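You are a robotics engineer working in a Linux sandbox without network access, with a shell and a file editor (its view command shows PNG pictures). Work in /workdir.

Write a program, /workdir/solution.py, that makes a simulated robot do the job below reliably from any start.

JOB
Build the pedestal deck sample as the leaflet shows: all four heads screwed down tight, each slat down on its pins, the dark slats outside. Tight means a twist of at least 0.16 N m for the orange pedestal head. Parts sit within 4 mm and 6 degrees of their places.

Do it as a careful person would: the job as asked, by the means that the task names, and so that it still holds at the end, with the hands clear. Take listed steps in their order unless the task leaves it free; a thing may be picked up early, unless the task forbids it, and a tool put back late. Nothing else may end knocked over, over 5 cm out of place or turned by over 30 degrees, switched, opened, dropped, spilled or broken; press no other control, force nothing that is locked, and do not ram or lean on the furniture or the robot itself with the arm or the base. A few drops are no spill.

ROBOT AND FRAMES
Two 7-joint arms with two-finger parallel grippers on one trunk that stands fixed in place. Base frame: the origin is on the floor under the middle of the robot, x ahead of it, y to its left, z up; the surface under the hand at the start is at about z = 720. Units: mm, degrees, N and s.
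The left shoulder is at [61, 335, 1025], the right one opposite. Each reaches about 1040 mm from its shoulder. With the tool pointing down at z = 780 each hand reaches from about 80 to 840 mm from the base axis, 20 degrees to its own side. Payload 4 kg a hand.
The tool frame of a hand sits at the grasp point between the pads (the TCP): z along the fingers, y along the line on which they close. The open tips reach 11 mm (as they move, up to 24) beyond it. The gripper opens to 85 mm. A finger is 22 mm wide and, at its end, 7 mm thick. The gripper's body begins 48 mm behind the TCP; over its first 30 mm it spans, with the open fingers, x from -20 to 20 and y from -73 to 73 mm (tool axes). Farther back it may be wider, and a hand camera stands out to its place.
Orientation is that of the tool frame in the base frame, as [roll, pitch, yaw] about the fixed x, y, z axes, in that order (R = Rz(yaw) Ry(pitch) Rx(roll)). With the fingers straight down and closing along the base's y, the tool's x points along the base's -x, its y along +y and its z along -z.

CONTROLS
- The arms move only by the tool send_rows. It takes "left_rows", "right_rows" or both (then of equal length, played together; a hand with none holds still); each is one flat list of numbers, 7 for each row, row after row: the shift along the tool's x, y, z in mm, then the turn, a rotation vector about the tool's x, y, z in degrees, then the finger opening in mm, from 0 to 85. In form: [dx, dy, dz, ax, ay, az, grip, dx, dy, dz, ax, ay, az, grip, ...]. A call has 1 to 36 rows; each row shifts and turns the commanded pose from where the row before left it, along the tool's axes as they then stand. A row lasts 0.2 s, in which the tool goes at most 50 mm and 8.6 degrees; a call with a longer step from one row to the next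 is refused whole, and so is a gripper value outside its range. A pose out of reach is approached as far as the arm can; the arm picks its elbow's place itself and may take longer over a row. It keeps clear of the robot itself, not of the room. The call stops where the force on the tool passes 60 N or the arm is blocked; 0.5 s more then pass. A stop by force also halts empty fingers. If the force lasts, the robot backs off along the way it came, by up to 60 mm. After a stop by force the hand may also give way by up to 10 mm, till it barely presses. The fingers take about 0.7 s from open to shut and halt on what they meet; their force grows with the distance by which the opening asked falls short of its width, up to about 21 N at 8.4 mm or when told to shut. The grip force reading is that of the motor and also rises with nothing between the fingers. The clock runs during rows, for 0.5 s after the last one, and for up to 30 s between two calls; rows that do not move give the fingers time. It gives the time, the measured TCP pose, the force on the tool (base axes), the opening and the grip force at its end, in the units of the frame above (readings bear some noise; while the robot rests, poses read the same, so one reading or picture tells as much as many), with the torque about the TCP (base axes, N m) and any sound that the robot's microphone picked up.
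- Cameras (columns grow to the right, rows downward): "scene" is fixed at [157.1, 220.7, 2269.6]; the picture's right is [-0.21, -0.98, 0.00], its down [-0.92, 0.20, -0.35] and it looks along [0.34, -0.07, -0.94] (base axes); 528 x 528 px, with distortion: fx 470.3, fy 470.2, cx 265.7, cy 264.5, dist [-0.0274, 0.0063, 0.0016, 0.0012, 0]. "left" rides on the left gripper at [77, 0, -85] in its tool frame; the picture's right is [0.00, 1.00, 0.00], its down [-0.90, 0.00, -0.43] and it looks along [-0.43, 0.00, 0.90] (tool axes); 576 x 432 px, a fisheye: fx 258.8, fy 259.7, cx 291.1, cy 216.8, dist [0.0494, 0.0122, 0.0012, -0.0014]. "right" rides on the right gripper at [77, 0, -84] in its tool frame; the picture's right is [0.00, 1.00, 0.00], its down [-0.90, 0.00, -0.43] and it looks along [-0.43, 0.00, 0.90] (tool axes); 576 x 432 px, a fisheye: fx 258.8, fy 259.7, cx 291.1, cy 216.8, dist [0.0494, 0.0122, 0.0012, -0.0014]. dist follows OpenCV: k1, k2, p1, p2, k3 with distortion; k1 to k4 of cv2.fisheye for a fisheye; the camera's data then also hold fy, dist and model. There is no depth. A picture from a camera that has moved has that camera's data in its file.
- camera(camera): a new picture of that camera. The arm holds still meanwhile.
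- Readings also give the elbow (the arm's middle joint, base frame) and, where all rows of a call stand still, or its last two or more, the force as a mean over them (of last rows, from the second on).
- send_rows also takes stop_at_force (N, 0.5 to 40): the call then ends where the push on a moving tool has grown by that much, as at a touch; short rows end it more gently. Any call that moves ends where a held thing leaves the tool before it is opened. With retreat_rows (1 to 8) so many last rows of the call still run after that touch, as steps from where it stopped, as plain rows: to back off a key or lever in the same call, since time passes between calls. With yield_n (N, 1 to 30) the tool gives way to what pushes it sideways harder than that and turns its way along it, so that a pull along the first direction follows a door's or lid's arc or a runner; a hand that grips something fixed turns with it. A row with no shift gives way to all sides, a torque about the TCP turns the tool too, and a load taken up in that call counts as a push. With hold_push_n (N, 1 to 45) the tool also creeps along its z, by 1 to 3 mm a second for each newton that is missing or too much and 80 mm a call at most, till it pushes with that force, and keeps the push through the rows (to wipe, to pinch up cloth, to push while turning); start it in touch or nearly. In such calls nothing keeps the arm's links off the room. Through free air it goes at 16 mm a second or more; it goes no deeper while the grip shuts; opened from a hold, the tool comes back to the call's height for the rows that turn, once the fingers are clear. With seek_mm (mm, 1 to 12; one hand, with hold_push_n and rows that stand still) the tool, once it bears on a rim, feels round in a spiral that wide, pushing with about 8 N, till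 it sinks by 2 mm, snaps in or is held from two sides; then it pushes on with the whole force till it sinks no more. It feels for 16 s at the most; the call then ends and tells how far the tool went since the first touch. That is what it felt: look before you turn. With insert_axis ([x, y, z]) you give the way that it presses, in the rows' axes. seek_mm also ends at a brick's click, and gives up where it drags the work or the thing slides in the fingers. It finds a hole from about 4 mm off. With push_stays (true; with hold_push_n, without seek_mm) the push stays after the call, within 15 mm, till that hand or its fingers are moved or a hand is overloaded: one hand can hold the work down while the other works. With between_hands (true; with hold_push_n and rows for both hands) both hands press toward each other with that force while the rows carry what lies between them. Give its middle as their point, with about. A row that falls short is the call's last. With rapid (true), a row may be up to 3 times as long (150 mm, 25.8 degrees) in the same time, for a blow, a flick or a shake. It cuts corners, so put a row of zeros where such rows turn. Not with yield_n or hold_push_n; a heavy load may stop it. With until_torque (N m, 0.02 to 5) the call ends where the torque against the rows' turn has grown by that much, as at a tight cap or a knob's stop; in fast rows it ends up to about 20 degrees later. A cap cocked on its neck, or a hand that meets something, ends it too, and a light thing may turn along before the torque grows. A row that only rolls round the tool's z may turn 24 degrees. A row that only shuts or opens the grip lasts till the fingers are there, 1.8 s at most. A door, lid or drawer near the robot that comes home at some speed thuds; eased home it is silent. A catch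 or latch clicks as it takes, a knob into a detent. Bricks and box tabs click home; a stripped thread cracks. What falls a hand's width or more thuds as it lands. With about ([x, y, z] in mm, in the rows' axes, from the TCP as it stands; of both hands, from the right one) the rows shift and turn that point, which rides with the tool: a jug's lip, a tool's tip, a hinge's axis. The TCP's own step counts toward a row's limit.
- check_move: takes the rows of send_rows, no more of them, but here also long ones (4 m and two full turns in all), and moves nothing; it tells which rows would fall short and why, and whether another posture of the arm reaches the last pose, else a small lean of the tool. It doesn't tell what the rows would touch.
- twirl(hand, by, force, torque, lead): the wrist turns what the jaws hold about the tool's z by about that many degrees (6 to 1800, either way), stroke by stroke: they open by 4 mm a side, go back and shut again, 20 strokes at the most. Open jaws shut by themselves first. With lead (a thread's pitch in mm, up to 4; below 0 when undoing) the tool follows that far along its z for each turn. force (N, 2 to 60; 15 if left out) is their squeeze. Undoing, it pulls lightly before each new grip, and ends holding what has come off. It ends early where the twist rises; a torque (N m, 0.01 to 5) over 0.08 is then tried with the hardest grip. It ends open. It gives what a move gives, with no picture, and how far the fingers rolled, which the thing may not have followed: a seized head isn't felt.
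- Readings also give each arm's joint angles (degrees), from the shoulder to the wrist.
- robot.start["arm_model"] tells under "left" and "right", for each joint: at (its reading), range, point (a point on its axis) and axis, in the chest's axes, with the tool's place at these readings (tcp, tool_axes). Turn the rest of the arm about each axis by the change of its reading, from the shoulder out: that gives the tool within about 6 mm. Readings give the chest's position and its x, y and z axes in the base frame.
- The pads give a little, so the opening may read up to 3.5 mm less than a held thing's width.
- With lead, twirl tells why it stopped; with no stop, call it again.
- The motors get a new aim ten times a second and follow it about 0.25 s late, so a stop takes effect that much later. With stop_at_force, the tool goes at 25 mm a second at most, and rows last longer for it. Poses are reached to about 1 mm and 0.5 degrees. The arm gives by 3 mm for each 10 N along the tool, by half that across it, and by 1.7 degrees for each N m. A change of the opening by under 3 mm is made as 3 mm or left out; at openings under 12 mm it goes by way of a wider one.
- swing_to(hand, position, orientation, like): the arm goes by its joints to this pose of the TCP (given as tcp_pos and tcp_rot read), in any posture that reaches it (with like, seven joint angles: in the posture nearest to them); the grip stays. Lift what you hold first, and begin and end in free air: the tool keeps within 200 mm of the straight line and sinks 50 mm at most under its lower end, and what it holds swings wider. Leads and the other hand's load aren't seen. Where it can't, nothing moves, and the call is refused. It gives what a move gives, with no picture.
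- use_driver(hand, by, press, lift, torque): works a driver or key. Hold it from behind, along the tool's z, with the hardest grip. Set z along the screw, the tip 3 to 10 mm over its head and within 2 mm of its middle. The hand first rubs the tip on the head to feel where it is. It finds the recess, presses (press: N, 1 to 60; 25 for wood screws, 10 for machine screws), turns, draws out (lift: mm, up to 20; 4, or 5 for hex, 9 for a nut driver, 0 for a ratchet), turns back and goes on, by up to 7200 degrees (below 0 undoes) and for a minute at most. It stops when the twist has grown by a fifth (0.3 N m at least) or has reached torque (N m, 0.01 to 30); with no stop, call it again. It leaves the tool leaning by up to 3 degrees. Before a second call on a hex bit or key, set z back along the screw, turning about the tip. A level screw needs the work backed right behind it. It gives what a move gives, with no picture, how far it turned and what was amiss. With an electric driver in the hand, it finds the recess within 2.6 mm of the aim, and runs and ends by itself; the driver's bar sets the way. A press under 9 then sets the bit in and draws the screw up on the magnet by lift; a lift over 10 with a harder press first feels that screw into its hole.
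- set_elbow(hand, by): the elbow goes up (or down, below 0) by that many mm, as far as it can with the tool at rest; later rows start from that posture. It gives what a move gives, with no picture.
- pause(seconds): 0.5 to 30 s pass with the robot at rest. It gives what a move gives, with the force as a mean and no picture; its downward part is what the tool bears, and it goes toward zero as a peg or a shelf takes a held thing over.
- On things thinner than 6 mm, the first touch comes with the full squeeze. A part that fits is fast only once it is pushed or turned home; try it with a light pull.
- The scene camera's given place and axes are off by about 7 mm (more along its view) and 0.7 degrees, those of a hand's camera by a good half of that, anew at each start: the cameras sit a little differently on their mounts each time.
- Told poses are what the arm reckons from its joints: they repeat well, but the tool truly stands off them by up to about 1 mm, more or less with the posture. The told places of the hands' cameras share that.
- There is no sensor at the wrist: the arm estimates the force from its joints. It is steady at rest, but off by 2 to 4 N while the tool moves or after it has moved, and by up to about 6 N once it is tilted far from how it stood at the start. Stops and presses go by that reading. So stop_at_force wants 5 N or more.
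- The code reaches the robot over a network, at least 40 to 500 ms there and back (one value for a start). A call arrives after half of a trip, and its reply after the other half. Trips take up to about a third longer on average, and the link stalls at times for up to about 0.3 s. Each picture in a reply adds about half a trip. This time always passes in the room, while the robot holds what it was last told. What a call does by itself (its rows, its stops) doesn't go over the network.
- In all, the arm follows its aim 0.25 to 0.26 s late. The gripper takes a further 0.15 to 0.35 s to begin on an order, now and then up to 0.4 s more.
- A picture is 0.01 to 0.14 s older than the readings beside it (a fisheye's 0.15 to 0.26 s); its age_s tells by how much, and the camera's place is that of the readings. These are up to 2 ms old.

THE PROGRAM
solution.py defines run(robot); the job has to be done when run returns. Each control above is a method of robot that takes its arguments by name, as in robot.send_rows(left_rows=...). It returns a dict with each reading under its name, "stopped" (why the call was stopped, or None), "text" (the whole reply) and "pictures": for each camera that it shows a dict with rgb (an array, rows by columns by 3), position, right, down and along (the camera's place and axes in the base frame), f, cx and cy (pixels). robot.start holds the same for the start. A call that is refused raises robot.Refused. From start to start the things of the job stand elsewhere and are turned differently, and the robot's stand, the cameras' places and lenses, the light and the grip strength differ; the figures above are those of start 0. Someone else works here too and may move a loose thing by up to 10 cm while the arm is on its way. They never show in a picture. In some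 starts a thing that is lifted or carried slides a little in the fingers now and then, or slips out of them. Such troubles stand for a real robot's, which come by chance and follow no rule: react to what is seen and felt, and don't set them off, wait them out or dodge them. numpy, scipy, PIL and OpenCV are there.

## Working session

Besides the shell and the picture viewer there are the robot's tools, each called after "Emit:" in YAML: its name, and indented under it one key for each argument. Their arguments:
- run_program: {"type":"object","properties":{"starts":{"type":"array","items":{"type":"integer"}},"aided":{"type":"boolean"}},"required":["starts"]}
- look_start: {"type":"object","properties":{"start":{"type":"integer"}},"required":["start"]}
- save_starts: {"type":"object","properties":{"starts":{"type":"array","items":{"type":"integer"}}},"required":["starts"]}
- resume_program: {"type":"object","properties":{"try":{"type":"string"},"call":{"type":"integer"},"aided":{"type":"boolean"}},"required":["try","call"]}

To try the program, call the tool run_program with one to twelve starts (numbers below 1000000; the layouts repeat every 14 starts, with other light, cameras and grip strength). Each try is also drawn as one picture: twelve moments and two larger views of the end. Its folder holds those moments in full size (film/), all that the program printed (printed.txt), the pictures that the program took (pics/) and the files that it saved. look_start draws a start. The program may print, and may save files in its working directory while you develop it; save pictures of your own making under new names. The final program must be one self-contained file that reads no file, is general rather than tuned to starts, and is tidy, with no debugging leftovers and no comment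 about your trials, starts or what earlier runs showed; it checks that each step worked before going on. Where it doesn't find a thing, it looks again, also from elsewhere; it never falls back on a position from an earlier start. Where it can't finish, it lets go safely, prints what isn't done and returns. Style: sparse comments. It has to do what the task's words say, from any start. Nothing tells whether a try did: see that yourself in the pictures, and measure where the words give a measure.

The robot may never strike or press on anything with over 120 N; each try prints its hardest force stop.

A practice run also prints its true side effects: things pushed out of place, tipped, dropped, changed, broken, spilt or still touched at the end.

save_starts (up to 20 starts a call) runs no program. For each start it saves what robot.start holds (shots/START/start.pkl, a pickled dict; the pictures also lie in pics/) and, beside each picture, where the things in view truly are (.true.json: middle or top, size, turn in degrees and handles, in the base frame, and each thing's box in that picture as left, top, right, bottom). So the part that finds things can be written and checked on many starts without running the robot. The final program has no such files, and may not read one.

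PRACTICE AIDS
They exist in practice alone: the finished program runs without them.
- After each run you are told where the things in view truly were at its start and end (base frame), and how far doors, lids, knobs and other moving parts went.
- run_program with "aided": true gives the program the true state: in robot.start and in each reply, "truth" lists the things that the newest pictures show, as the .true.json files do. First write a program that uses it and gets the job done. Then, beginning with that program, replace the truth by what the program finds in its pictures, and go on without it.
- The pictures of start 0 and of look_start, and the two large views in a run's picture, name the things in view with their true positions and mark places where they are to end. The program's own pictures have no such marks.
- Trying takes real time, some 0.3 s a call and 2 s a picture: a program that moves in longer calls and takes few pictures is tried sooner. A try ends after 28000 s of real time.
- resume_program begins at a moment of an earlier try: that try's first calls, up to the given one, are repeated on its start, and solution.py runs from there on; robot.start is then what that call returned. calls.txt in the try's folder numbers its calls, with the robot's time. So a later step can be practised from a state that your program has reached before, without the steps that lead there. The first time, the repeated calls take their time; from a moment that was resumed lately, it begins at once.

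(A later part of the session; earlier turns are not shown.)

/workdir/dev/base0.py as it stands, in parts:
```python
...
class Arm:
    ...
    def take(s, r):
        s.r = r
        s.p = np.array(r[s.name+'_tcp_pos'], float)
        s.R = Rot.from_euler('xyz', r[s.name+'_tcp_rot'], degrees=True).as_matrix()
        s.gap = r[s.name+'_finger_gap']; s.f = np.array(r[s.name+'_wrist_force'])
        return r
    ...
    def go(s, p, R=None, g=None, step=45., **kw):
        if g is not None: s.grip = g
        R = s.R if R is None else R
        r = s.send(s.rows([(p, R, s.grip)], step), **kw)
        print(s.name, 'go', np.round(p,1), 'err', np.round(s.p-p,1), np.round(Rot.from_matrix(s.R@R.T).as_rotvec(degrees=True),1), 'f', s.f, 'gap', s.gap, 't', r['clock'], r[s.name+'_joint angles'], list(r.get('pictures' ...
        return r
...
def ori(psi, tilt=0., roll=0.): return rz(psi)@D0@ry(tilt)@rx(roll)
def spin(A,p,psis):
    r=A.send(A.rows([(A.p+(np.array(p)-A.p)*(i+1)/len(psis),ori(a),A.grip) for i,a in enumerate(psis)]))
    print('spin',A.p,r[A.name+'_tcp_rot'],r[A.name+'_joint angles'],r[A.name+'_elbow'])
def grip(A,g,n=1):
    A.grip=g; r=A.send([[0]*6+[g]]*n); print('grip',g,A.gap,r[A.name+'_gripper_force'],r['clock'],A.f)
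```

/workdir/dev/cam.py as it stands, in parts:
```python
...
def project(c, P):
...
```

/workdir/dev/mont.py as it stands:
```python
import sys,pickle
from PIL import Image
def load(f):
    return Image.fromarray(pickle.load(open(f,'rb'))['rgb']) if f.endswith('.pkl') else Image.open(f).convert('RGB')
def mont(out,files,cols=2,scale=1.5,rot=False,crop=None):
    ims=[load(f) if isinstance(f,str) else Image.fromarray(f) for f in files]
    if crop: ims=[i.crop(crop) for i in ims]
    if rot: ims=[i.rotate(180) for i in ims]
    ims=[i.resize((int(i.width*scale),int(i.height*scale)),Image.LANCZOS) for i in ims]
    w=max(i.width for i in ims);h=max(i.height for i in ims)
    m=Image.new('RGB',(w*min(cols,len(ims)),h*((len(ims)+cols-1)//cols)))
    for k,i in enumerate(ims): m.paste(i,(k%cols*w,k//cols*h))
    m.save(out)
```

```bash
mkdir -p /workdir/src && cd /workdir && cat > src/a_geom.py <<'EOF'
"""Builds the pedestal deck sample. Lengths are in mm, angles in degrees, poses are 4 x 4 matrices."""
import itertools

import cv2
import numpy as np
from scipy.spatial import ConvexHull
from scipy.spatial.transform import Rotation

UP = np.array([0., 0., 1.])


class Trouble(Exception):
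    """A step did not work."""


# ---------------------------------------------------------------- poses

def shift(x=0., y=0., z=0.):
    T = np.eye(4)
    T[:3, 3] = x, y, z
    return T


def turn(x=0., y=0., z=0.):
    T = np.eye(4)
    T[:3, :3] = cv2.Rodrigues(np.radians([float(x), float(y), float(z)]))[0]
    return T


def nudge(v):
    return shift(*v[:3]) @ turn(*v[3:6])


def inv(T):
    out = np.eye(4)
    out[:3, :3] = T[:3, :3].T
    out[:3, 3] = -T[:3, :3].T @ T[:3, 3]
    return out


def apply(T, points):
    return np.asarray(points, float) @ T[:3, :3].T + T[:3, 3]


def rotvec(T):
    return Rotation.from_matrix(T[:3, :3]).as_rotvec(degrees=True)


def about(point, T):
    return shift(*point) @ T @ shift(*-np.asarray(point, float))


def unit(v):
    return v / (np.linalg.norm(v, axis=-1, keepdims=True) + 1e-12)


def wrap(angle, period=360.):
    return (angle + period / 2) % period - period / 2


def heading(T):
    return np.degrees(np.arctan2(T[1, 0], T[0, 0]))


def lean(T):
    return np.degrees(np.arccos(np.clip(T[2, 2], -1, 1)))


def apart(A, B):
    return np.linalg.norm(A[:3, 3] - B[:3, 3])


def spread(low, high, step):
    n = max(1, int(round((high - low) / step)))
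    return low + (np.arange(n) + .5) * (high - low) / n


def grid(*axes):
    return np.stack(np.meshgrid(*axes, indexing='ij'), -1).reshape(-1, len(axes)).astype(float)


def ring(radius, z, n, x=0., y=0.):
    a = (np.arange(n) + .5) * 2 * np.pi / n
    return np.c_[x + radius * np.cos(a), y + radius * np.sin(a), np.full(n, float(z))]


# ---------------------------------------------------------------- shapes

class Solid:
    """Convex pieces, which hide and collide, and points on edges, which are matched in pictures."""

    def __init__(self):
        self.pieces, self.corners, self.rounds = [], np.zeros((0, 3)), []
        self.points, self.tangents = np.zeros((0, 3)), np.zeros((0, 3))

    def piece(self, corners):
        self.pieces.append(np.unique(ConvexHull(corners).equations.round(5), axis=0))
        self.corners = np.vstack([self.corners, corners])
        return self

    def box(self, x, y, z):
        return self.piece(grid(x, y, z))

    def mark(self, points, tangents):
        self.points = np.vstack([self.points, points])
        self.tangents = np.vstack([self.tangents, np.broadcast_to(unit(tangents), points.shape)])

    def line(self, a, b, step=4.):
        a, b = np.array(a, float), np.array(b, float)
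        self.mark(a + spread(0, 1, step / np.linalg.norm(b - a))[:, None] * (b - a), b - a)

    def circle(self, radius, z, x=0., y=0.):
        points = ring(radius, z, int(14 + radius), x, y)
        self.mark(points, np.cross(UP, points - [x, y, z]))

    def prism(self, near, far):
        for i in range(len(near)):
            for a, b in ((near[i - 1], near[i]), (far[i - 1], far[i]), (near[i], far[i])):
                self.line(a, b, 7. if np.linalg.norm(np.subtract(a, b)) > 60 else 2.5)

    def profile(self, half, width):
        """Edges of a bar along x whose side view is the given half outline and its mirror image."""
        outline = half + [(-x, z) for x, z in half[::-1]]
        self.prism(*([(x, y, z) for x, z in outline] for y in (-width / 2, width / 2)))

    def lathe(self, profile, x=0., y=0., sides=16):
        self.piece(np.vstack([ring(r, z, sides, x, y) for r, z in profile]))
        for (r0, z0), (r1, z1) in zip(profile, profile[1:]):
            self.rounds += [(x, y, r0 + s * (r1 - r0), z0 + s * (z1 - z0), (r0 - r1) / (z1 - z0))
                            for s in spread(0, 1, 2. / (z1 - z0))]

    def edges(self, eye):
        """Edge points and their tangents, with the contours of round pieces as seen from eye."""
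        if not self.rounds:
            return self.points, self.tangents
        x, y, r, z, slope = np.array(self.rounds * 2).T
        cos = (r - slope * (eye[2] - z)) / np.hypot(eye[0] - x, eye[1] - y)
        a = np.arctan2(eye[1] - y, eye[0] - x) + np.arccos(np.clip(cos, -1, 1)) * np.repeat([1, -1], len(self.rounds))
        points = np.c_[x + r * np.cos(a), y + r * np.sin(a), z]
        tangents = unit(np.c_[-slope * np.cos(a), -slope * np.sin(a), np.ones(len(a))])
        real = np.abs(cos) < 1
        return np.vstack([self.points, points[real]]), np.vstack([self.tangents, tangents[real]])

    def hides(self, eye, points, margin=0.):
        """Which of the lines from eye to the points pass through the solid."""
        hidden = np.zeros(len(points), bool)
        rays = (points - eye).astype(np.float32)
        for planes in self.pieces:
            room = (margin - planes[:, :3] @ eye - planes[:, 3]).astype(np.float32)[:, None]
            rate = planes[:, :3].astype(np.float32) @ rays.T + np.float32(1e-9)
            t = room / rate
            hidden |= np.where(rate < 0, t, 0).max(0) < np.where(rate > 0, t, 1).min(0).clip(max=1)
        return hidden

    def distance(self, points):
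        """A lower bound of each point's distance; below zero inside."""
        return np.min([(planes[:, :3] @ points.T + planes[:, 3:]).max(0) for planes in self.pieces], axis=0)


EOF
cat > dev/cal0.py <<'EOF'
import sys,pickle; sys.path.insert(0,'dev')
exec(open('src/a_geom.py').read())
from cam import *
from mont import *
from scipy.optimize import least_squares
np.set_printoptions(precision=2,suppress=True,linewidth=200)
def L(n,run='004_start2'):
    c=pickle.load(open(f'runs/{run}/{n}.pkl','rb')); T=np.eye(4); T[:3,:3]=np.array([c['right'],c['down'],c['along']]).T; T[:3,3]=c['position']; c['T']=T
    c['tool']=np.eye(4); c['tool'][:3,:3]=c['R']; c['tool'][:3,3]=c['p']
    c['im']=cv2.GaussianBlur(c['rgb'].astype(np.float32),(0,0),.6); return c
def pc(c,P):
    return project(dict(c,position=[0,0,0],right=[1,0,0],down=[0,1,0],along=[0,0,1]),P)
if __name__=='__main__':
    mont('pics/a.png',[L('c7')['rgb'][190:310,120:370],L('c6')['rgb'][130:290,170:420],L('c4')['rgb'][80:240,170:420],L('r1')['rgb'][150:310,110:360]],scale=3.6,rot=True)
EOF
python3 dev/cal0.py
```

```text
(no output)
```

View /workdir/pics/a.png

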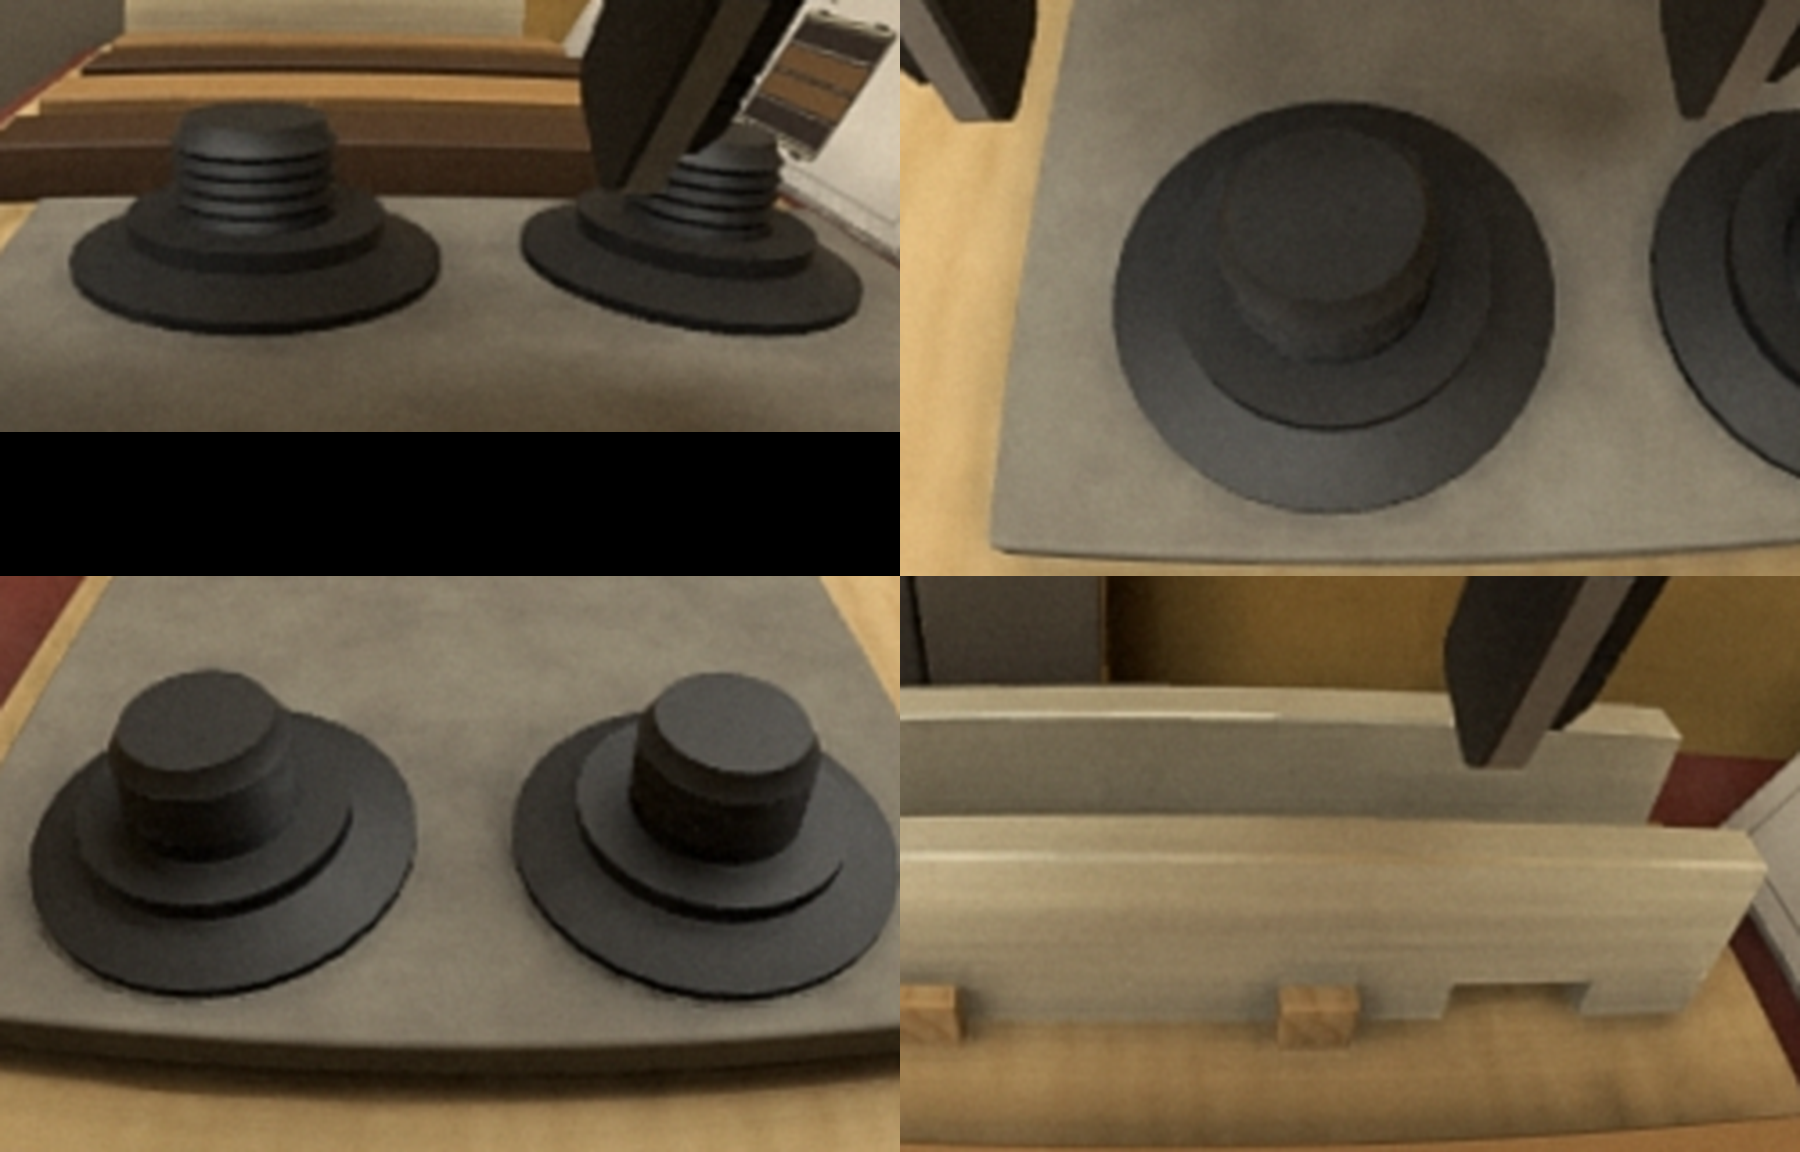

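```bash
cd /workdir && cat > src/b_shapes.py <<'EOF'
# Each part's origin is the middle of its underside; its x runs along its length.
STUD_X, STUD_Y = 85., 52.
PINS = (-78., -26., 26., 78.)
SLOT = 116.


def paver_shape(t=12., r=42., e=2., sx=STUD_X, sy=STUD_Y, rs=17., rt=14.5):
    s = Solid().box((-135, 135), (-115, 115), (0, t))
    s.profile([(135, 0), (135, t)], 230)
    for x, y in grid((-sx, sx), (-sy, sy)):
        s.lathe([(r, t), (r, t + e), (27, 21)], x, y)
        s.lathe([(27, 21), (27, 24)], x, y)
        s.lathe([(rs, 24), (rs, 42), (rt, 46)], x, y)
        for radius, z in ((r, t), (r, t + e), (rt, 46)):
            s.circle(radius, z, x, y)
    return s


def head_shape(r=27.5, h=30., rp=5.):
    s = Solid().piece(np.vstack([ring(r, 0, 12), ring(r, h, 12)]))
    s.prism(ring(r, 0, 12), ring(r, h, 12))
    s.lathe([(rp, h), (rp, 47), (2.5, 52)], sides=8)
    return s


def pad_shape(r=24., rh=6.):
    s = Solid()
    s.lathe([(r, 0), (r, 8)], sides=24)
    for radius, z in ((r, 0), (r, 8), (rh, 8)):
        s.circle(radius, z)
    return s


def joist_shape(h=28., a=109., b=123., d=14., rh=6., rp=4.5, lip=28., ph=34., pt=2.):
    s = Solid().box((-127, 127), (-15, 15), (0, d)).box((-a, a), (-15, 15), (0, h))
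    s.profile([(127, 0), (127, lip), (b, lip), (b, d), (a, d), (a, h)], 30)
    for side in (-1, 1):
        s.box((side * b, side * 127), (-15, 15), (0, lip))
        s.circle(rh, h, side * STUD_Y)
    for x in PINS:
        s.lathe([(rp, h), (rp, ph), (pt, 38)], x, sides=8)
        s.circle(rp, h, x)
    return s


def rim_shape(a=69., b=101., d=10.):
    s = Solid().box((-130, 130), (-6, 6), (d, 47))
    for x in ((-130, -b), (-a, a), (b, 130)):
        s.box(x, (-6, 6), (0, 47))
    s.profile([(a, 0), (a, d), (b, d), (b, 0), (130, 0), (130, 47)], 12)
    return s


def slat_shape():
    s = Solid().box((-130, 130), (-24, 24), (0, 20))
    s.profile([(130, 0), (130, 20)], 48)
    return s


def tip(gap):
    """How far the finger tips reach beyond the TCP."""
    return float(np.interp(gap, (0, 12, 30, 48, 54, 70, 85), (24.3, 24.3, 23.3, 21., 19.9, 16.2, 11.2)))


def hand_shape(gap):
    s, h, t = Solid(), gap / 2, tip(gap)
    for side in (-1, 1):
        for half, outline in ((11, [(h, t), (h + 7.5, t), (h + 14, t - 22), (h + 14, t - 38), (h, t - 38)]),
                              (19.5, [(h + 1, t - 37), (h + 14, t - 37), (h + 14, t - 48), (20, -80), (5, -74)]),
                              (14, [(h + 8, t - 35), (h + 31, t - 40), (h + 33, t - 48), (68, -88), (40, -88)])):
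            s.piece([(x, side * y, z) for x in (-half, half) for y, z in outline])
    s.piece(np.vstack([grid((-19, 19), (-20, 20), (-48,)), ring(40, -72, 8), ring(40, -200, 8)]))
    return s


EOF
cat > src/c_vision.py <<'EOF'
# ---------------------------------------------------------------- pictures

def camera_pose(picture):
    T = shift(*picture['position'])
    axes = np.array([picture['right'], picture['down'], picture['along']]).T
    T[:3, :3] = Rotation.from_matrix(axes).as_matrix()
    return T


class Camera:
    """A hand's fisheye. Its mount on the tool is corrected by calibration."""

    def __init__(self, picture, tool):
        self.told = inv(tool) @ camera_pose(picture)
        self.mount = self.told.copy()
        self.focal = np.array([picture['f'], picture['fy']])
        self.centre = np.array([picture['cx'], picture['cy']])
        self.bend = [*picture['dist'][::-1], 1.]

    def pixels(self, points):
        r = np.hypot(points[..., 0], points[..., 1]) + 1e-9
        angle = np.minimum(np.arctan2(r, points[..., 2]), 1.6)
        return self.centre + self.focal * points[..., :2] * (angle * np.polyval(self.bend, angle ** 2) / r)[..., None]


def sample(image, pixels):
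    flat = pixels.reshape(-1, 2).astype(np.float32)
    block = np.resize(flat, (len(flat) // 512 + 1, 512, 2))
    values = cv2.remap(image, block, None, cv2.INTER_LINEAR, borderMode=cv2.BORDER_REPLICATE)
    return values.reshape(-1, *image.shape[2:])[:len(flat)].reshape(pixels.shape[:-1] + image.shape[2:])


class View:
    def __init__(self, picture, camera, gap):
        self.camera, self.hand = camera, hand_shape(gap)
        self.tool = camera_pose(picture) @ inv(camera.told)
        self.image = cv2.GaussianBlur(np.asarray(picture['rgb'], np.float32), (0, 0), .7)

    @property
    def pose(self):
        return self.tool @ self.camera.mount

    def pixels(self, points):
        return self.camera.pixels(apply(inv(self.pose), points))

    def shows(self, points, others=(), margin=0.):
        """Which points lie in the picture and are hidden neither by the hand nor by the other things."""
        px, eye = self.pixels(points), self.pose[:3, 3]
        seen = (px > 6).all(1) & (px < np.array(self.image.shape[1::-1]) - 7).all(1)
        seen &= np.linalg.norm(px - self.camera.centre, axis=1) < .515 * self.image.shape[1]
        for solid, pose, grow in [(self.hand, self.tool, 1.5)] + [(o.solid, o.pose, margin) for o in others]:
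            back = inv(pose)
            seen[seen] = ~solid.hides(apply(back, eye), apply(back, points[seen]), grow)
        return seen


EOF
cat > dev/cal1.py <<'EOF'
from cal0 import *
exec(open('src/b_shapes.py').read()); exec(open('src/c_vision.py').read())
def traces(solid,pose,view,reach,sil=True):
    eye=apply(inv(pose),view.pose[:3,3]); P,Tn=solid.edges(eye)
    ok=~solid.hides(eye,P+.3*unit(eye-P),-.05)&view.shows(apply(pose,P))
    idx=np.flatnonzero(ok);P,Tn=P[ok],Tn[ok]
    side=unit(np.cross(Tn,P-eye))*np.linalg.norm(P-eye,axis=1,keepdims=True)/260*1.0
    a,b=[solid.hides(eye,eye+3*(P+s*side-eye)) for s in (1,-1)]
    C=inv(view.pose)@pose
    uv=view.camera.pixels(apply(C,P)); t=unit(view.camera.pixels(apply(C,P+.2*Tn))-uv); n=np.c_[-t[:,1],t[:,0]]
    s=np.arange(-reach-1,reach+1.01,.5)
    prof=sum(sample(view.image,uv[:,None]+s[None,:,None]*n[:,None]+k*t[:,None]) for k in (-1,0,1))/3
    g=np.linalg.norm(prof[:,2:]-prof[:,:-2],axis=-1); s=s[1:-1]
    pk=(g[:,1:-1]>=g[:,:-2])&(g[:,1:-1]>g[:,2:]); sc=np.sqrt(g[:,1:-1])*pk*np.exp(-(s[1:-1]/reach)**2*2)
    k=sc.argmax(1)+1;i=np.arange(len(k)); l,m,r=g[i,k-1],g[i,k],g[i,k+1]
    off=s[k]+.25*(l-r)/(l-2*m+r-1e-6); w=np.clip((m-4)/20,0,1)*(sc.max(1)>0)
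    return idx,uv+n*np.where(w>0,off,0)[:,None],n,w,uv
def draw(view,solid,pose,sc=3,im=None):
    if im is None: im=cv2.resize(np.clip(view.image,0,255).astype(np.uint8),None,fx=sc,fy=sc,interpolation=cv2.INTER_CUBIC)
    idx,tg,n,w,uv=traces(solid,pose,view,2)
    for p in uv: cv2.circle(im,tuple(np.round((p+.5)*sc-.5).astype(int)),1,(0,255,0),-1)
    return im
def gfit(make,geo,views,pose,sp,sm,reaches=(12,8,5,3,2,2,2)):
    names=list(geo); cam=views[0].camera; m0=cam.mount.copy()
    sig=np.r_[sp,sm,[2.]*len(names)]+1e-6; x=np.zeros(len(sig)); g0=np.array([geo[k] for k in names],float)
    for reach in reaches:
        cam.mount=m0@nudge(x[6:12]); T=pose@nudge(x[:6]); g=g0+x[12:]+1e-3*np.pi
        S=make(**dict(zip(names,g))); dS=[make(**dict(zip(names,g+1e-4*e))) for e in np.eye(len(g))]
        D=[]
        for v in views:
            idx,tg,n,w,uv=traces(S,T,v,reach); eye=apply(inv(T),v.pose[:3,3]); P=S.edges(eye)[0][idx]
            D.append((v,P,np.array([(d.edges(eye)[0][idx]-P)*1e4 for d in dS]).reshape(len(dS),len(P),3),tg,n,w))
        x0=x.copy()
        def res(x):
            return np.concatenate([w*((cam.pixels(apply(inv(v.tool@m0@nudge(x[6:12]))@pose@nudge(x[:6]),P+np.tensordot(x[12:]-x0[12:],dP,1)))-tg)*n).sum(1) for v,P,dP,tg,n,w in D]+[x/sig*.3])
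        free=sig>1e-4
        def r2(y):
            z=x.copy(); z[free]=y; return res(z)
        o=least_squares(r2,x[free],loss='cauchy',f_scale=reach/6); x[free]=o.x
    cam.mount=m0@nudge(x[6:12]); T=pose@nudge(x[:6]); g=dict(zip(names,(g0+x[12:]).round(2).tolist()))
    print('pose',T[:3,3],rotvec(T),'mount',x[6:12],g,'med',np.median(np.abs(o.fun[o.fun!=0])).round(3))
    return T,make(**g)
def views(names,run='004_start2',cam=None):
    cs=[L(n,run) for n in names.split()]; cam=cam or Camera(cs[0],cs[0]['tool'])
    return [View(c,cam,c['gap']) for c in cs]
if __name__=='__main__':
    V=views('c0 c1 c2 c3 c4 c5 c6 c7')
    T,S=gfit(paver_shape,{},V,shift(688,183,731)@turn(z=90),[5,5,5,0,0,2],[5,5,5,1,1,1])
    T,S=gfit(paver_shape,dict(t=12,r=42,e=2,sx=85,sy=52,rs=17,rt=14.5),V,T,[5,5,5,0,0,2],[5,5,5,1,1,1],(4,3,2,2,2))
    cam=V[0].camera; print(cam.mount,cam.told, rotvec(inv(cam.told)@cam.mount)); np.save('dev/mount2L.npy',cam.mount)
    for v in V: gfit(lambda:S,{},[v],T,[5,5,5,0,0,2],[0]*6,(3,2,2))
    mont('pics/a.png',[draw(V[i],S,T)[200:1000,300:1400] for i in (1,4,6,7)],scale=.85,rot=True)
EOF
python3 dev/cal1.py
```

```text
pose [686.49 184.52 732.17] [ 0.    0.   89.91] mount [-1.32  3.07 -0.21  0.25 -0.07  0.04] {} med 0.304
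pose [686.5  184.49 731.47] [ 0.    0.   89.87] mount [-0.03  0.44 -1.03  0.06 -0.    0.06] {'t': 12.7, 'r': 42.13, 'e': 2.73, 'sx': 85.32, 'sy': 52.21, 'rs': 18.43, 'rt': 15.53} med 0.18
[[ -0.    -0.91  -0.42  74.81]
 [  1.    -0.    -0.    -0.39]
 [ -0.    -0.42   0.91 -87.09]
 [  0.     0.     0.     1.  ]] [[ -0.    -0.9   -0.43  77.45]
 [  1.    -0.     0.     0.97]
 [ -0.    -0.43   0.9  -84.46]
 [  0.     0.     0.     1.  ]] [ 0.3  -0.07  0.1 ]
pose [686.55 184.51 731.44] [ 0.    0.   89.84] mount [0. 0. 0. 0. 0. 0.] {} med 0.123
pose [686.37 184.31 731.53] [ 0.    0.   89.84] mount [0. 0. 0. 0. 0. 0.] {} med 0.122
pose [686.51 184.38 731.53] [ 0.    0.   89.91] mount [0. 0. 0. 0. 0. 0.] {} med 0.122
pose [686.58 184.57 731.48] [ 0.    0.   89.89] mount [0. 0. 0. 0. 0. 0.] {} med 0.116
pose [686.27 184.23 731.31] [ 0.    0.   89.83] mount [0. 0. 0. 0. 0. 0.] {} med 0.199
pose [686.3  184.54 730.85] [ 0.    0.   89.93] mount [0. 0. 0. 0. 0. 0.] {} med 0.136
pose [686.83 184.72 732.06] [ 0.    0.   89.85] mount [0. 0. 0. 0. 0. 0.] {} med 0.198
pose [686.94 183.12 732.01] [ 0.    0.   89.79] mount [0. 0. 0. 0. 0. 0.] {} med 0.269
```

View /workdir/pics/a.png

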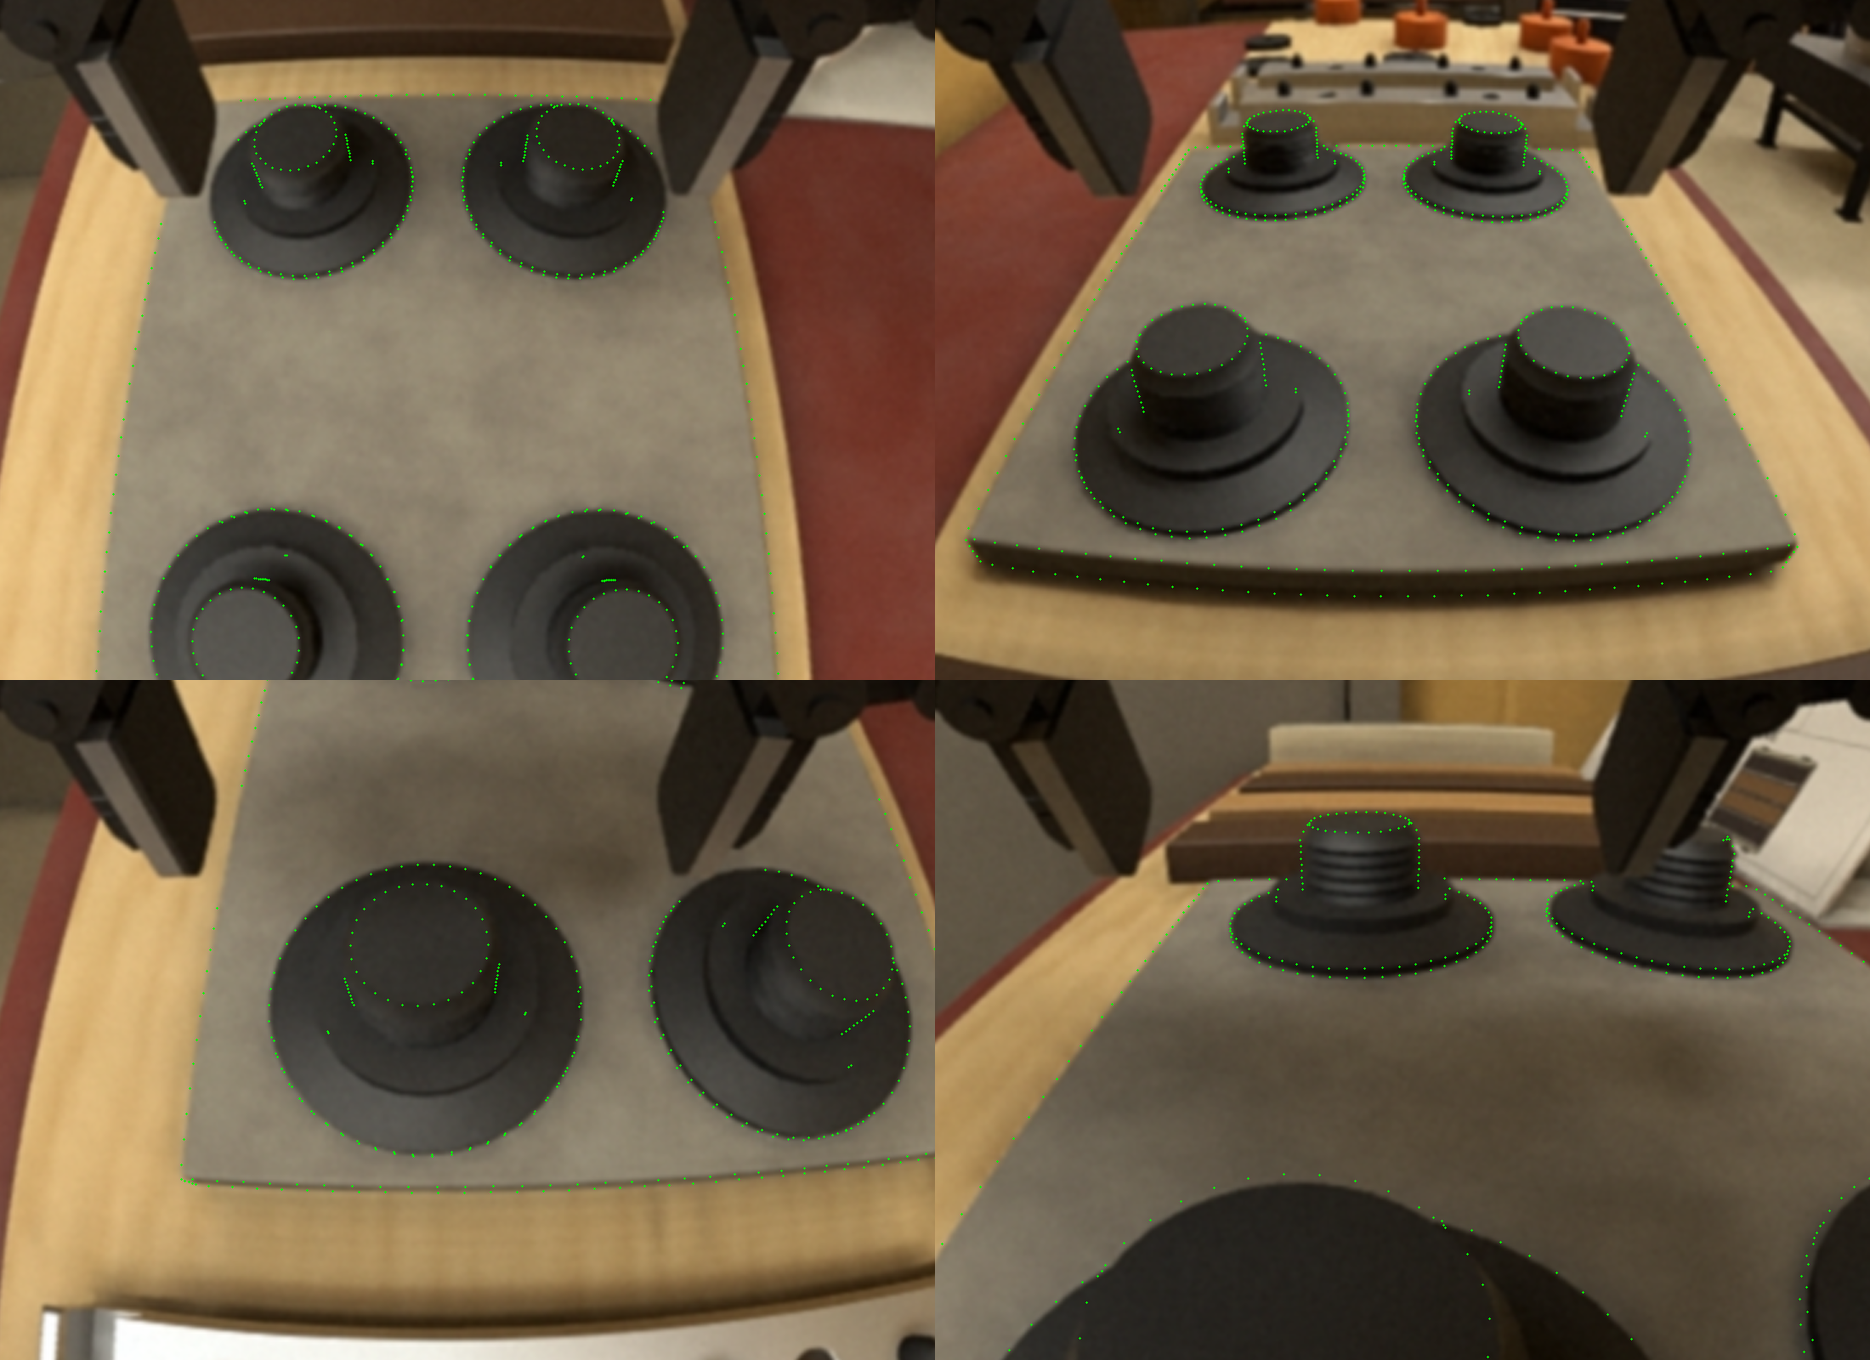

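```bash
cd /workdir && cat >> dev/base0.py <<'EOF'
import time
class Timed:
    def __init__(s,r): s.r=r; s.start=r.start; s.clock=r.start.get('clock',0)
    def __getattr__(s,n):
        def f(**k):
            t=time.time(); o=getattr(s.r,n)(**k); c=o.get('clock',s.clock); print('  [%s real %.1f sim %.1f]'%(n,time.time()-t,c-s.clock)); s.clock=c; return o
        return f
def shot(A,t,what=None):
    A.take(A.robot.pause(seconds=.5)); r=A.shot(t)
    if what and r.get('truth'):
        T=r['truth']; T=T['things'] if isinstance(T,dict) else T
        print('TRUTH',[(x['centre'],x['yaw'],x['tilt'],x['foot_top_z']) for x in T if what in x['name'] and abs(x['centre'][1]-A.p[1])<60])
def words(r): print('TEXT',[l for l in r['text'].split('\n') if not l.startswith(('right_','chest','left_elbow'))])
EOF
cat dev/base0.py > solution.py; cat >> solution.py <<'EOF'
def run(robot):
    robot=Timed(robot)
    L, R = Arm(robot,'left'), Arm(robot,'right')
    R.go([400,-420,1100])
    spin(L,[600,20,860],[-135,-90,-45,0]); shot(L,'j0')
    L.go([673,0,810], ori(-90,0)); shot(L,'j1')
    L.go([673,30,830], ori(0,0)); L.go([673,30,805], ori(90,-35)); shot(L,'j2')
    L.go([640,-130,830], ori(130,-35)); shot(L,'p0')
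    L.go([560,-130,850], ori(0,0)); shot(L,'p1')
    L.go([517,-161,840], ori(-38,0)); shot(L,'h0')
    L.go([517,-161,759], ori(-38,0),step=20); shot(L,'h1'); grip(L,0)
    L.go([517,-161,840], step=20); shot(L,'h2','head')
    L.go([634.5,99.5,825], ori(90,0)); shot(L,'h3','head')
    L.go([634.5,99.5,808], ori(90,0))
    words(L.go([634.5,99.5,780], ori(90,0),step=2,stop_at_force=8)); shot(L,'h4','head')
    words(L.take(robot.twirl(hand='left',by=360,lead=4,torque=.25))); shot(L,'h5','head')
    words(L.take(robot.twirl(hand='left',by=1080,lead=4,torque=.25))); shot(L,'h6','head')
    words(L.take(robot.twirl(hand='left',by=90,lead=4,torque=.25))); shot(L,'h7','head')
    L.go(L.p+[0,0,70],g=85); shot(L,'h8','head')
EOF
```

```text
(no output)
```

Emit:
run_program:
  starts: [2]
  aided: true

```text
start 2: the program ran to its end; ended at 157 s after 46 calls; force stops 0; side effects: none; picture: runs/005_start2/film.png
truly, at the start (base frame, mm): black joist pad middle [667.0, -177.0, 735.0], turned -139.0 degrees; black joist pad middle [576.0, -379.0, 735.0], turned -5.0 degrees; black joist pad middle [795.0, -166.0, 735.0], turned 42.0 degrees; black joist pad middle [807.0, -260.0, 735.0], turned -48.0 degrees; aluminum joist middle [673.0, -2.0, 750.0], turned -90.0 degrees; ivory rim board middle [668.0, 688.0, 754.0], turned 0.0 degrees; aluminum joist middle [673.0, -70.0, 750.0], turned -90.0 degrees; ivory rim board middle [668.0, 733.0, 754.0], turned 0.0 degrees; walnut deck slat middle [673.0, 378.0, 741.0], turned 0.0 degrees; sand deck slat middle [673.0, 458.0, 741.0], turned 0.0 degrees; sand deck slat middle [673.0, 618.0, 741.0], turned 0.0 degrees; walnut deck slat middle [673.0, 538.0, 741.0], turned 0.0 degrees; orange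 pedestal head middle [518.0, -162.0, 757.0], turned -8.0 degrees; orange pedestal head middle [526.0, -266.0, 757.0], turned -174.0 degrees; orange pedestal head middle [654.0, -260.0, 757.0], turned 78.0 degrees; orange pedestal head middle [745.0, -381.0, 757.0], turned 22.0 degrees
truly, at the end (base frame, mm): black joist pad middle [667.0, -177.0, 735.0], turned -139.0 degrees; black joist pad middle [576.0, -379.0, 735.0], turned -5.0 degrees; black joist pad middle [795.0, -166.0, 735.0], turned 42.0 degrees; black joist pad middle [807.0, -260.0, 735.0], turned -48.0 degrees; aluminum joist middle [673.0, -2.0, 750.0], turned -90.0 degrees; ivory rim board middle [668.0, 688.0, 754.0], turned 0.0 degrees; aluminum joist middle [673.0, -70.0, 750.0], turned -90.0 degrees; ivory rim board middle [668.0, 733.0, 754.0], turned 0.0 degrees; walnut deck slat middle [673.0, 378.0, 741.0], turned 0.0 degrees; sand deck slat middle [673.0, 458.0, 741.0], turned 0.0 degrees; sand deck slat middle [673.0, 618.0, 741.0], turned 0.0 degrees; walnut deck slat middle [673.0, 538.0, 741.0], turned 0.0 degrees; orange pedestal head middle [636.0, 98.0, 782.0], turned 122.0 degrees; orange pedestal head middle [526.0, -266.0, 757.0], turned -174.0 degrees; orange pedestal head middle [654.0, -260.0, 757.0], turned 78.0 degrees; orange pedestal head middle [745.0, -381.0, 757.0], turned 22.0 degrees
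: [179.6, 0.2, 89.8]', 'left_wrist_force: [0.7, -1.5, 2.3]', 'left_torque: [-0.06, -0.42, 0.05]', 'left_finger_gap: 53.8', 'left_gripper_force: 29.3', 'left_joint angles: [38.6, 59.0, 37.8, 65.9, -35.4, 65.5, -90.5]', "left joints allow a turn about the tool's z of: [310.0, -90.0]", "stopped in row 9 (left hand): the force on the tool changed by as much as was asked; the commanded pose now lies on the row's line, as far along as the tool got"]
  [pause real 8.7 sim 1.1]
  [camera real 2.3 sim 0.0]
TRUTH [([636.0, 98.0, 794.0], 120.0, 0, [768.0, 820.0])]
  [twirl real 52.5 sim 22.7]
TEXT ['clock: 72.0', 'left_tcp_pos: [635.3, 98.7, 793.2]', 'left_tcp_rot: [179.6, 0.1, -90.4]', 'left_wrist_force: [-2.7, 2.2, -1.0]', 'left_mean force: [-2.87, 2.27, -0.94]', 'left_torque: [-0.19, -0.46, 0.05]', 'left_finger_gap: 67.9', 'left_gripper_force: 0.1', 'left_joint angles: [16.8, 56.9, -11.1, 63.4, 10.5, 61.0, 62.3]', 'fingers rolled: 360.0', 'strokes: 3']
  [pause real 1.2 sim 1.0]
  [camera real 1.2 sim 0.0]
TRUTH [([636.0, 98.0, 790.0], 119.0, 0, [764.0, 816.0])]
  [twirl real 115.7 sim 68.7]
TEXT ['clock: 141.7', 'left_tcp_pos: [635.0, 98.8, 786.4]', 'left_tcp_rot: [179.8, 0.6, -26.5]', 'left_wrist_force: [-1.0, 2.4, 0.2]', 'left_mean force: [-1.1, 2.09, 0.14]', 'left_torque: [-0.16, -0.18, 0.01]', 'left_finger_gap: 66.7', 'left_gripper_force: 0.1', 'left_joint angles: [21.6, 56.8, -0.2, 63.7, 0.0, 60.1, 4.8]', 'fingers rolled: 714.0', 'strokes: 7', 'stopped: the twist at the wrist rose to the torque asked for']
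  [pause real 1.2 sim 1.0]
  [camera real 1.7 sim 0.0]
TRUTH [([636.0, 98.0, 782.0], 124.0, 0, [756.0, 808.0])]
  [twirl real 18.3 sim 11.5]
TEXT ['clock: 154.2', 'left_tcp_pos: [635.0, 98.8, 786.9]', 'left_tcp_rot: [179.8, 0.6, -29.1]', 'left_wrist_force: [-1.9, 2.0, 0.8]', 'left_mean force: [-1.99, 2.02, 0.78]', 'left_torque: [-0.18, -0.45, 0.03]', 'left_finger_gap: 67.9', 'left_gripper_force: 0.2', 'left_joint angles: [21.3, 56.8, -0.9, 63.6, 0.7, 60.2, 7.0]', 'fingers rolled: 2.0', 'strokes: 2', 'stopped: the twist at the wrist rose to the torque asked for']
  [pause real 1.2 sim 1.1]
  [camera real 1.4 sim 0.0]
TRUTH [([636.0, 98.0, 782.0], 122.0, 0, [756.0, 808.0])]
  [send_rows real 0.7 sim 1.0]
left go [635.   98.8 856.9] err [-0.4  0.   0.4] [-0.  -0.1  0. ] f [-0.4  1.7 -2.4] gap 84.6 t 156.3 [21.3, 51.9, -1.0, 60.1, 0.7, 68.5, 6.9] []
  [pause real 0.6 sim 1.1]
  [camera real 3.3 sim 0.0]
TRUTH [([636.0, 98.0, 782.0], 122.0, 0, [756.0, 808.0])]
```

```bash
cd /workdir; cat runs/005_start2/printed.txt | cut -c1-900 | head -48 | tr '\n' ' ' | cut -c1-4000
```

```text
  [send_rows real 4.4 sim 2.7] right go [ 400 -420 1100] err [ 0.3  0.3 -0.2] [0. 0. 0.] f [-1.4  0.4 -1.8] gap 85.0 t 2.7 [-72.3, 18.2, -76.7, 89.3, 17.7, 86.5, 175.2] []   [send_rows real 8.6 sim 5.4] spin [600.   20.  859.9] [179.9, -0.1, 0.1] [37.5, 52.1, 17.7, 60.6, -14.9, 69.2, -21.1] [328.0, 132.0, 1282.0]   [pause real 2.8 sim 1.0]   [camera real 4.6 sim 0.0]   [send_rows real 5.5 sim 3.1] left go [673   0 810] err [-0.1  0.3  0.6] [0.2 0.1 0. ] f [-1.   0.5  0. ] gap 85.0 t 12.2 [27.9, 67.7, -1.3, 34.2, 1.3, 78.2, 61.4] []   [pause real 1.9 sim 1.0]   [camera real 3.0 sim 0.0]   [send_rows real 5.2 sim 3.1] left go [673  30 830] err [ 1.1 -0.4 -0.2] [-0.1  0.2 -0.3] f [-2.4  3.2 -2.4] gap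 85.0 t 16.3 [30.1, 64.0, 14.6, 39.5, -13.6, 77.8, -20.4] []   [send_rows real 5.1 sim 2.9] left go [673  30 805] err [-0.2  0.2  0.3] [-0.   0.1  0.2] f [-2.3  1.7 -0.4] gap 85.0 t 19.2 [15.3, 60.0, 9.0, 64.5, -50.7, 59.8, -73.2] []   [pause real 3.0 sim 1.1]   [camera real 2.9 sim 0.0]   [send_rows real 3.7 sim 2.4] left go [ 640 -130  830] err [ 0.   0.  -0.1] [-0.   0.   0.1] f [-0.1  0.6  0.1] gap 85.0 t 22.7 [48.2, 52.9, 25.0, 79.9, -66.2, 28.6, -114.2] []   [pause real 1.8 sim 1.1]   [camera real 2.9 sim 0.0]   [send_rows real 9.4 sim 4.8] left go [ 560 -130  850] err [-0.8  0.2 -0.7] [ 0.1 -0.2  0. ] f [-1.6  1.8  0.1] gap 85.0 t 28.6 [48.6, 62.1, 19.8, 40.8, -17.6, 79.0, -35.6] []   [pause real 2.4 sim 1.1]   [camera real 2.4 sim 0.0]   [send_rows real 3.0 sim 1.6] left go [ 517 -161  840] err [ 0.2 -0.1  0.8] [-0.1  0.2  0. ] f [-3.7  3.1 -0.8] gap 85.0 t 31.3 [50.9, 60.8, 12.3, 44.3, -11.2, 75.8, -4.0] []   [pause real 1.9 sim 1.1]   [camera real 2.3 sim 0.0]   [send_rows real 3.1 sim 1.6] left go [ 517 -161  759] err [ 0.4  0.2 -0.2] [-0.1  0.2  0. ] f [-2.8  3.1  0.8] gap 85.0 t 34.0 [50.8, 65.9, 11.3, 48.5, -11.5, 66.5, -3.5] []   [pause real 2.8 sim 1.1]   [camera real 2.2 sim 0.0]   [send_rows real 10.4 sim 2.0] grip 0 53.8 29.1 37.1 [-3.1  3.2  0.7]   [send_rows real 6.0 sim 1.5] left go [ 517 -161  840] err [-0.3 -1.2  0.8] [0. 0. 0.] f [-2.8  4.3 -0.1] gap 53.8 t 38.6 [50.7, 60.8, 11.4, 44.3, -10.5, 75.7, -4.4] []   [pause real 3.3 sim 1.1]   [camera real 3.5 sim 0.0] TRUTH [([517.0, -163.0, 838.0], -8.0, 1, [811.0, 864.0])]   [send_rows real 13.7 sim 4.1] left go [634.5  99.5 825. ] err [ 0.6 -0.2  0.4] [-0.1 -0.2 -0.3] f [-4.3  2.6 -1.4] gap 53.8 t 43.8 [38.7, 57.2, 38.9, 64.3, -34.4, 69.1, -91.2] []   [pause real 3.0 sim 1.0]   [camera real 2.8 sim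 0.0] TRUTH [([636.0, 100.0, 823.0], 120.0, 1, [796.0, 849.0])]   [send_rows real 2.7 sim 0.9] left go [634.5  99.5 808. ] err [-0.7 -0.2  0.6] [ 0.1 -0.1 -0.2] f [-2.8  3.8  0. ] gap 53.8 t 45.7 [38.8, 58.2, 38.4, 65.3, -34.8, 67.2, -90.9] []   [send_rows real 16.8 sim 2.5] STOP stopped in row 9 (left hand): the force on the tool changed by as much as was asked; the commanded pose now lies on the row's line, as far along as the tool got 
```

```bash
cd /workdir && cat > dev/cal2.py <<'EOF'
from cal1 import *
V=views('c0 c1 c2 c3 c4 c5 c6 g85'); cam=V[0].camera; cam.mount=np.load('dev/mount2L.npy')
Z=[0]*6
J=views('j0 j1 j2 p1','005_start2',cam)
T,S=gfit(joist_shape,{},J,shift(672,-1,731),[5,5,0,0,0,2],Z,(5,3,2))
T,S=gfit(joist_shape,dict(h=28,a=109,b=123,d=14,rh=6,rp=4.5,lip=28,ph=34,pt=2),J,T,[5,5,0,0,0,2],Z,(5,4,3,2,2))
ims=[draw(J[1],S,T)[250:850,100:1600],draw(J[2],S,T)[400:1000,100:1600]]
R=views('r0 r1','004_start2',cam)
T,S=gfit(rim_shape,dict(a=69,b=101,d=10),R,shift(667,689,731),[5,5,1,0,0,2],Z,(5,4,3,2,2))
ims.append(draw(R[1],S,T)[350:950,100:1600])
H=views('h0 p1 h1 j0','005_start2',cam)
T,S=gfit(head_shape,dict(r=27.5,h=30,rp=5),H,shift(517,-161,731)@turn(z=-8),[5,5,0,0,0,5],Z,(5,4,3,2,2))
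a=draw(H[2],S,T)[400:1000,500:1250]
P=views('p0 p1 j2','005_start2',cam)
T,S=gfit(pad_shape,dict(r=24,rh=6),P,shift(666,-176,731),[5,5,1,0,0,0],Z,(5,4,3,2,2))
ims.append(np.hstack([a,draw(P[0],S,T)[300:900,500:1250]]))
mont('pics/a.png',ims,scale=.65,rot=True)
c=L('under'); 
for uv in [(199-8,266),(199+8,266),(463-8,266),(463+8,266)]:
    v=ray(c,[575.5-uv[0]/1.15,431.5-uv[1]/1.15])[0]; print(c['position']+v*(16-c['position'][1])/v[1])
EOF
python3 dev/cal2.py
```

```text
pose [671.95  -0.29 731.  ] [ 0.    0.   -0.07] mount [0. 0. 0. 0. 0. 0.] {} med 0.491
pose [671.76  -0.27 731.  ] [ 0.    0.   -0.09] mount [0. 0. 0. 0. 0. 0.] {'h': 28.12, 'a': 107.22, 'b': 121.05, 'd': 12.87, 'rh': 5.73, 'rp': 3.65, 'lip': 28.16, 'ph': 34.19, 'pt': 5.11} med 0.339
pose [666.61 688.64 731.01] [0.   0.   0.06] mount [0. 0. 0. 0. 0. 0.] {'a': 69.52, 'b': 101.75, 'd': 12.84} med 0.33
pose [ 516.62 -160.53  731.  ] [  0.     0.   -12.31] mount [0. 0. 0. 0. 0. 0.] {'r': 26.74, 'h': 30.92, 'rp': 4.97} med 0.381
pose [ 666.18 -176.05  729.54] [0. 0. 0.] mount [0. 0. 0. 0. 0. 0.] {'r': 24.19, 'rh': 5.56} med 0.235
[ 633.27   16.   1051.16]
[ 622.5    16.   1050.91]
[ 471.91   16.   1050.16]
[ 460.91   16.   1050.3 ]
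```

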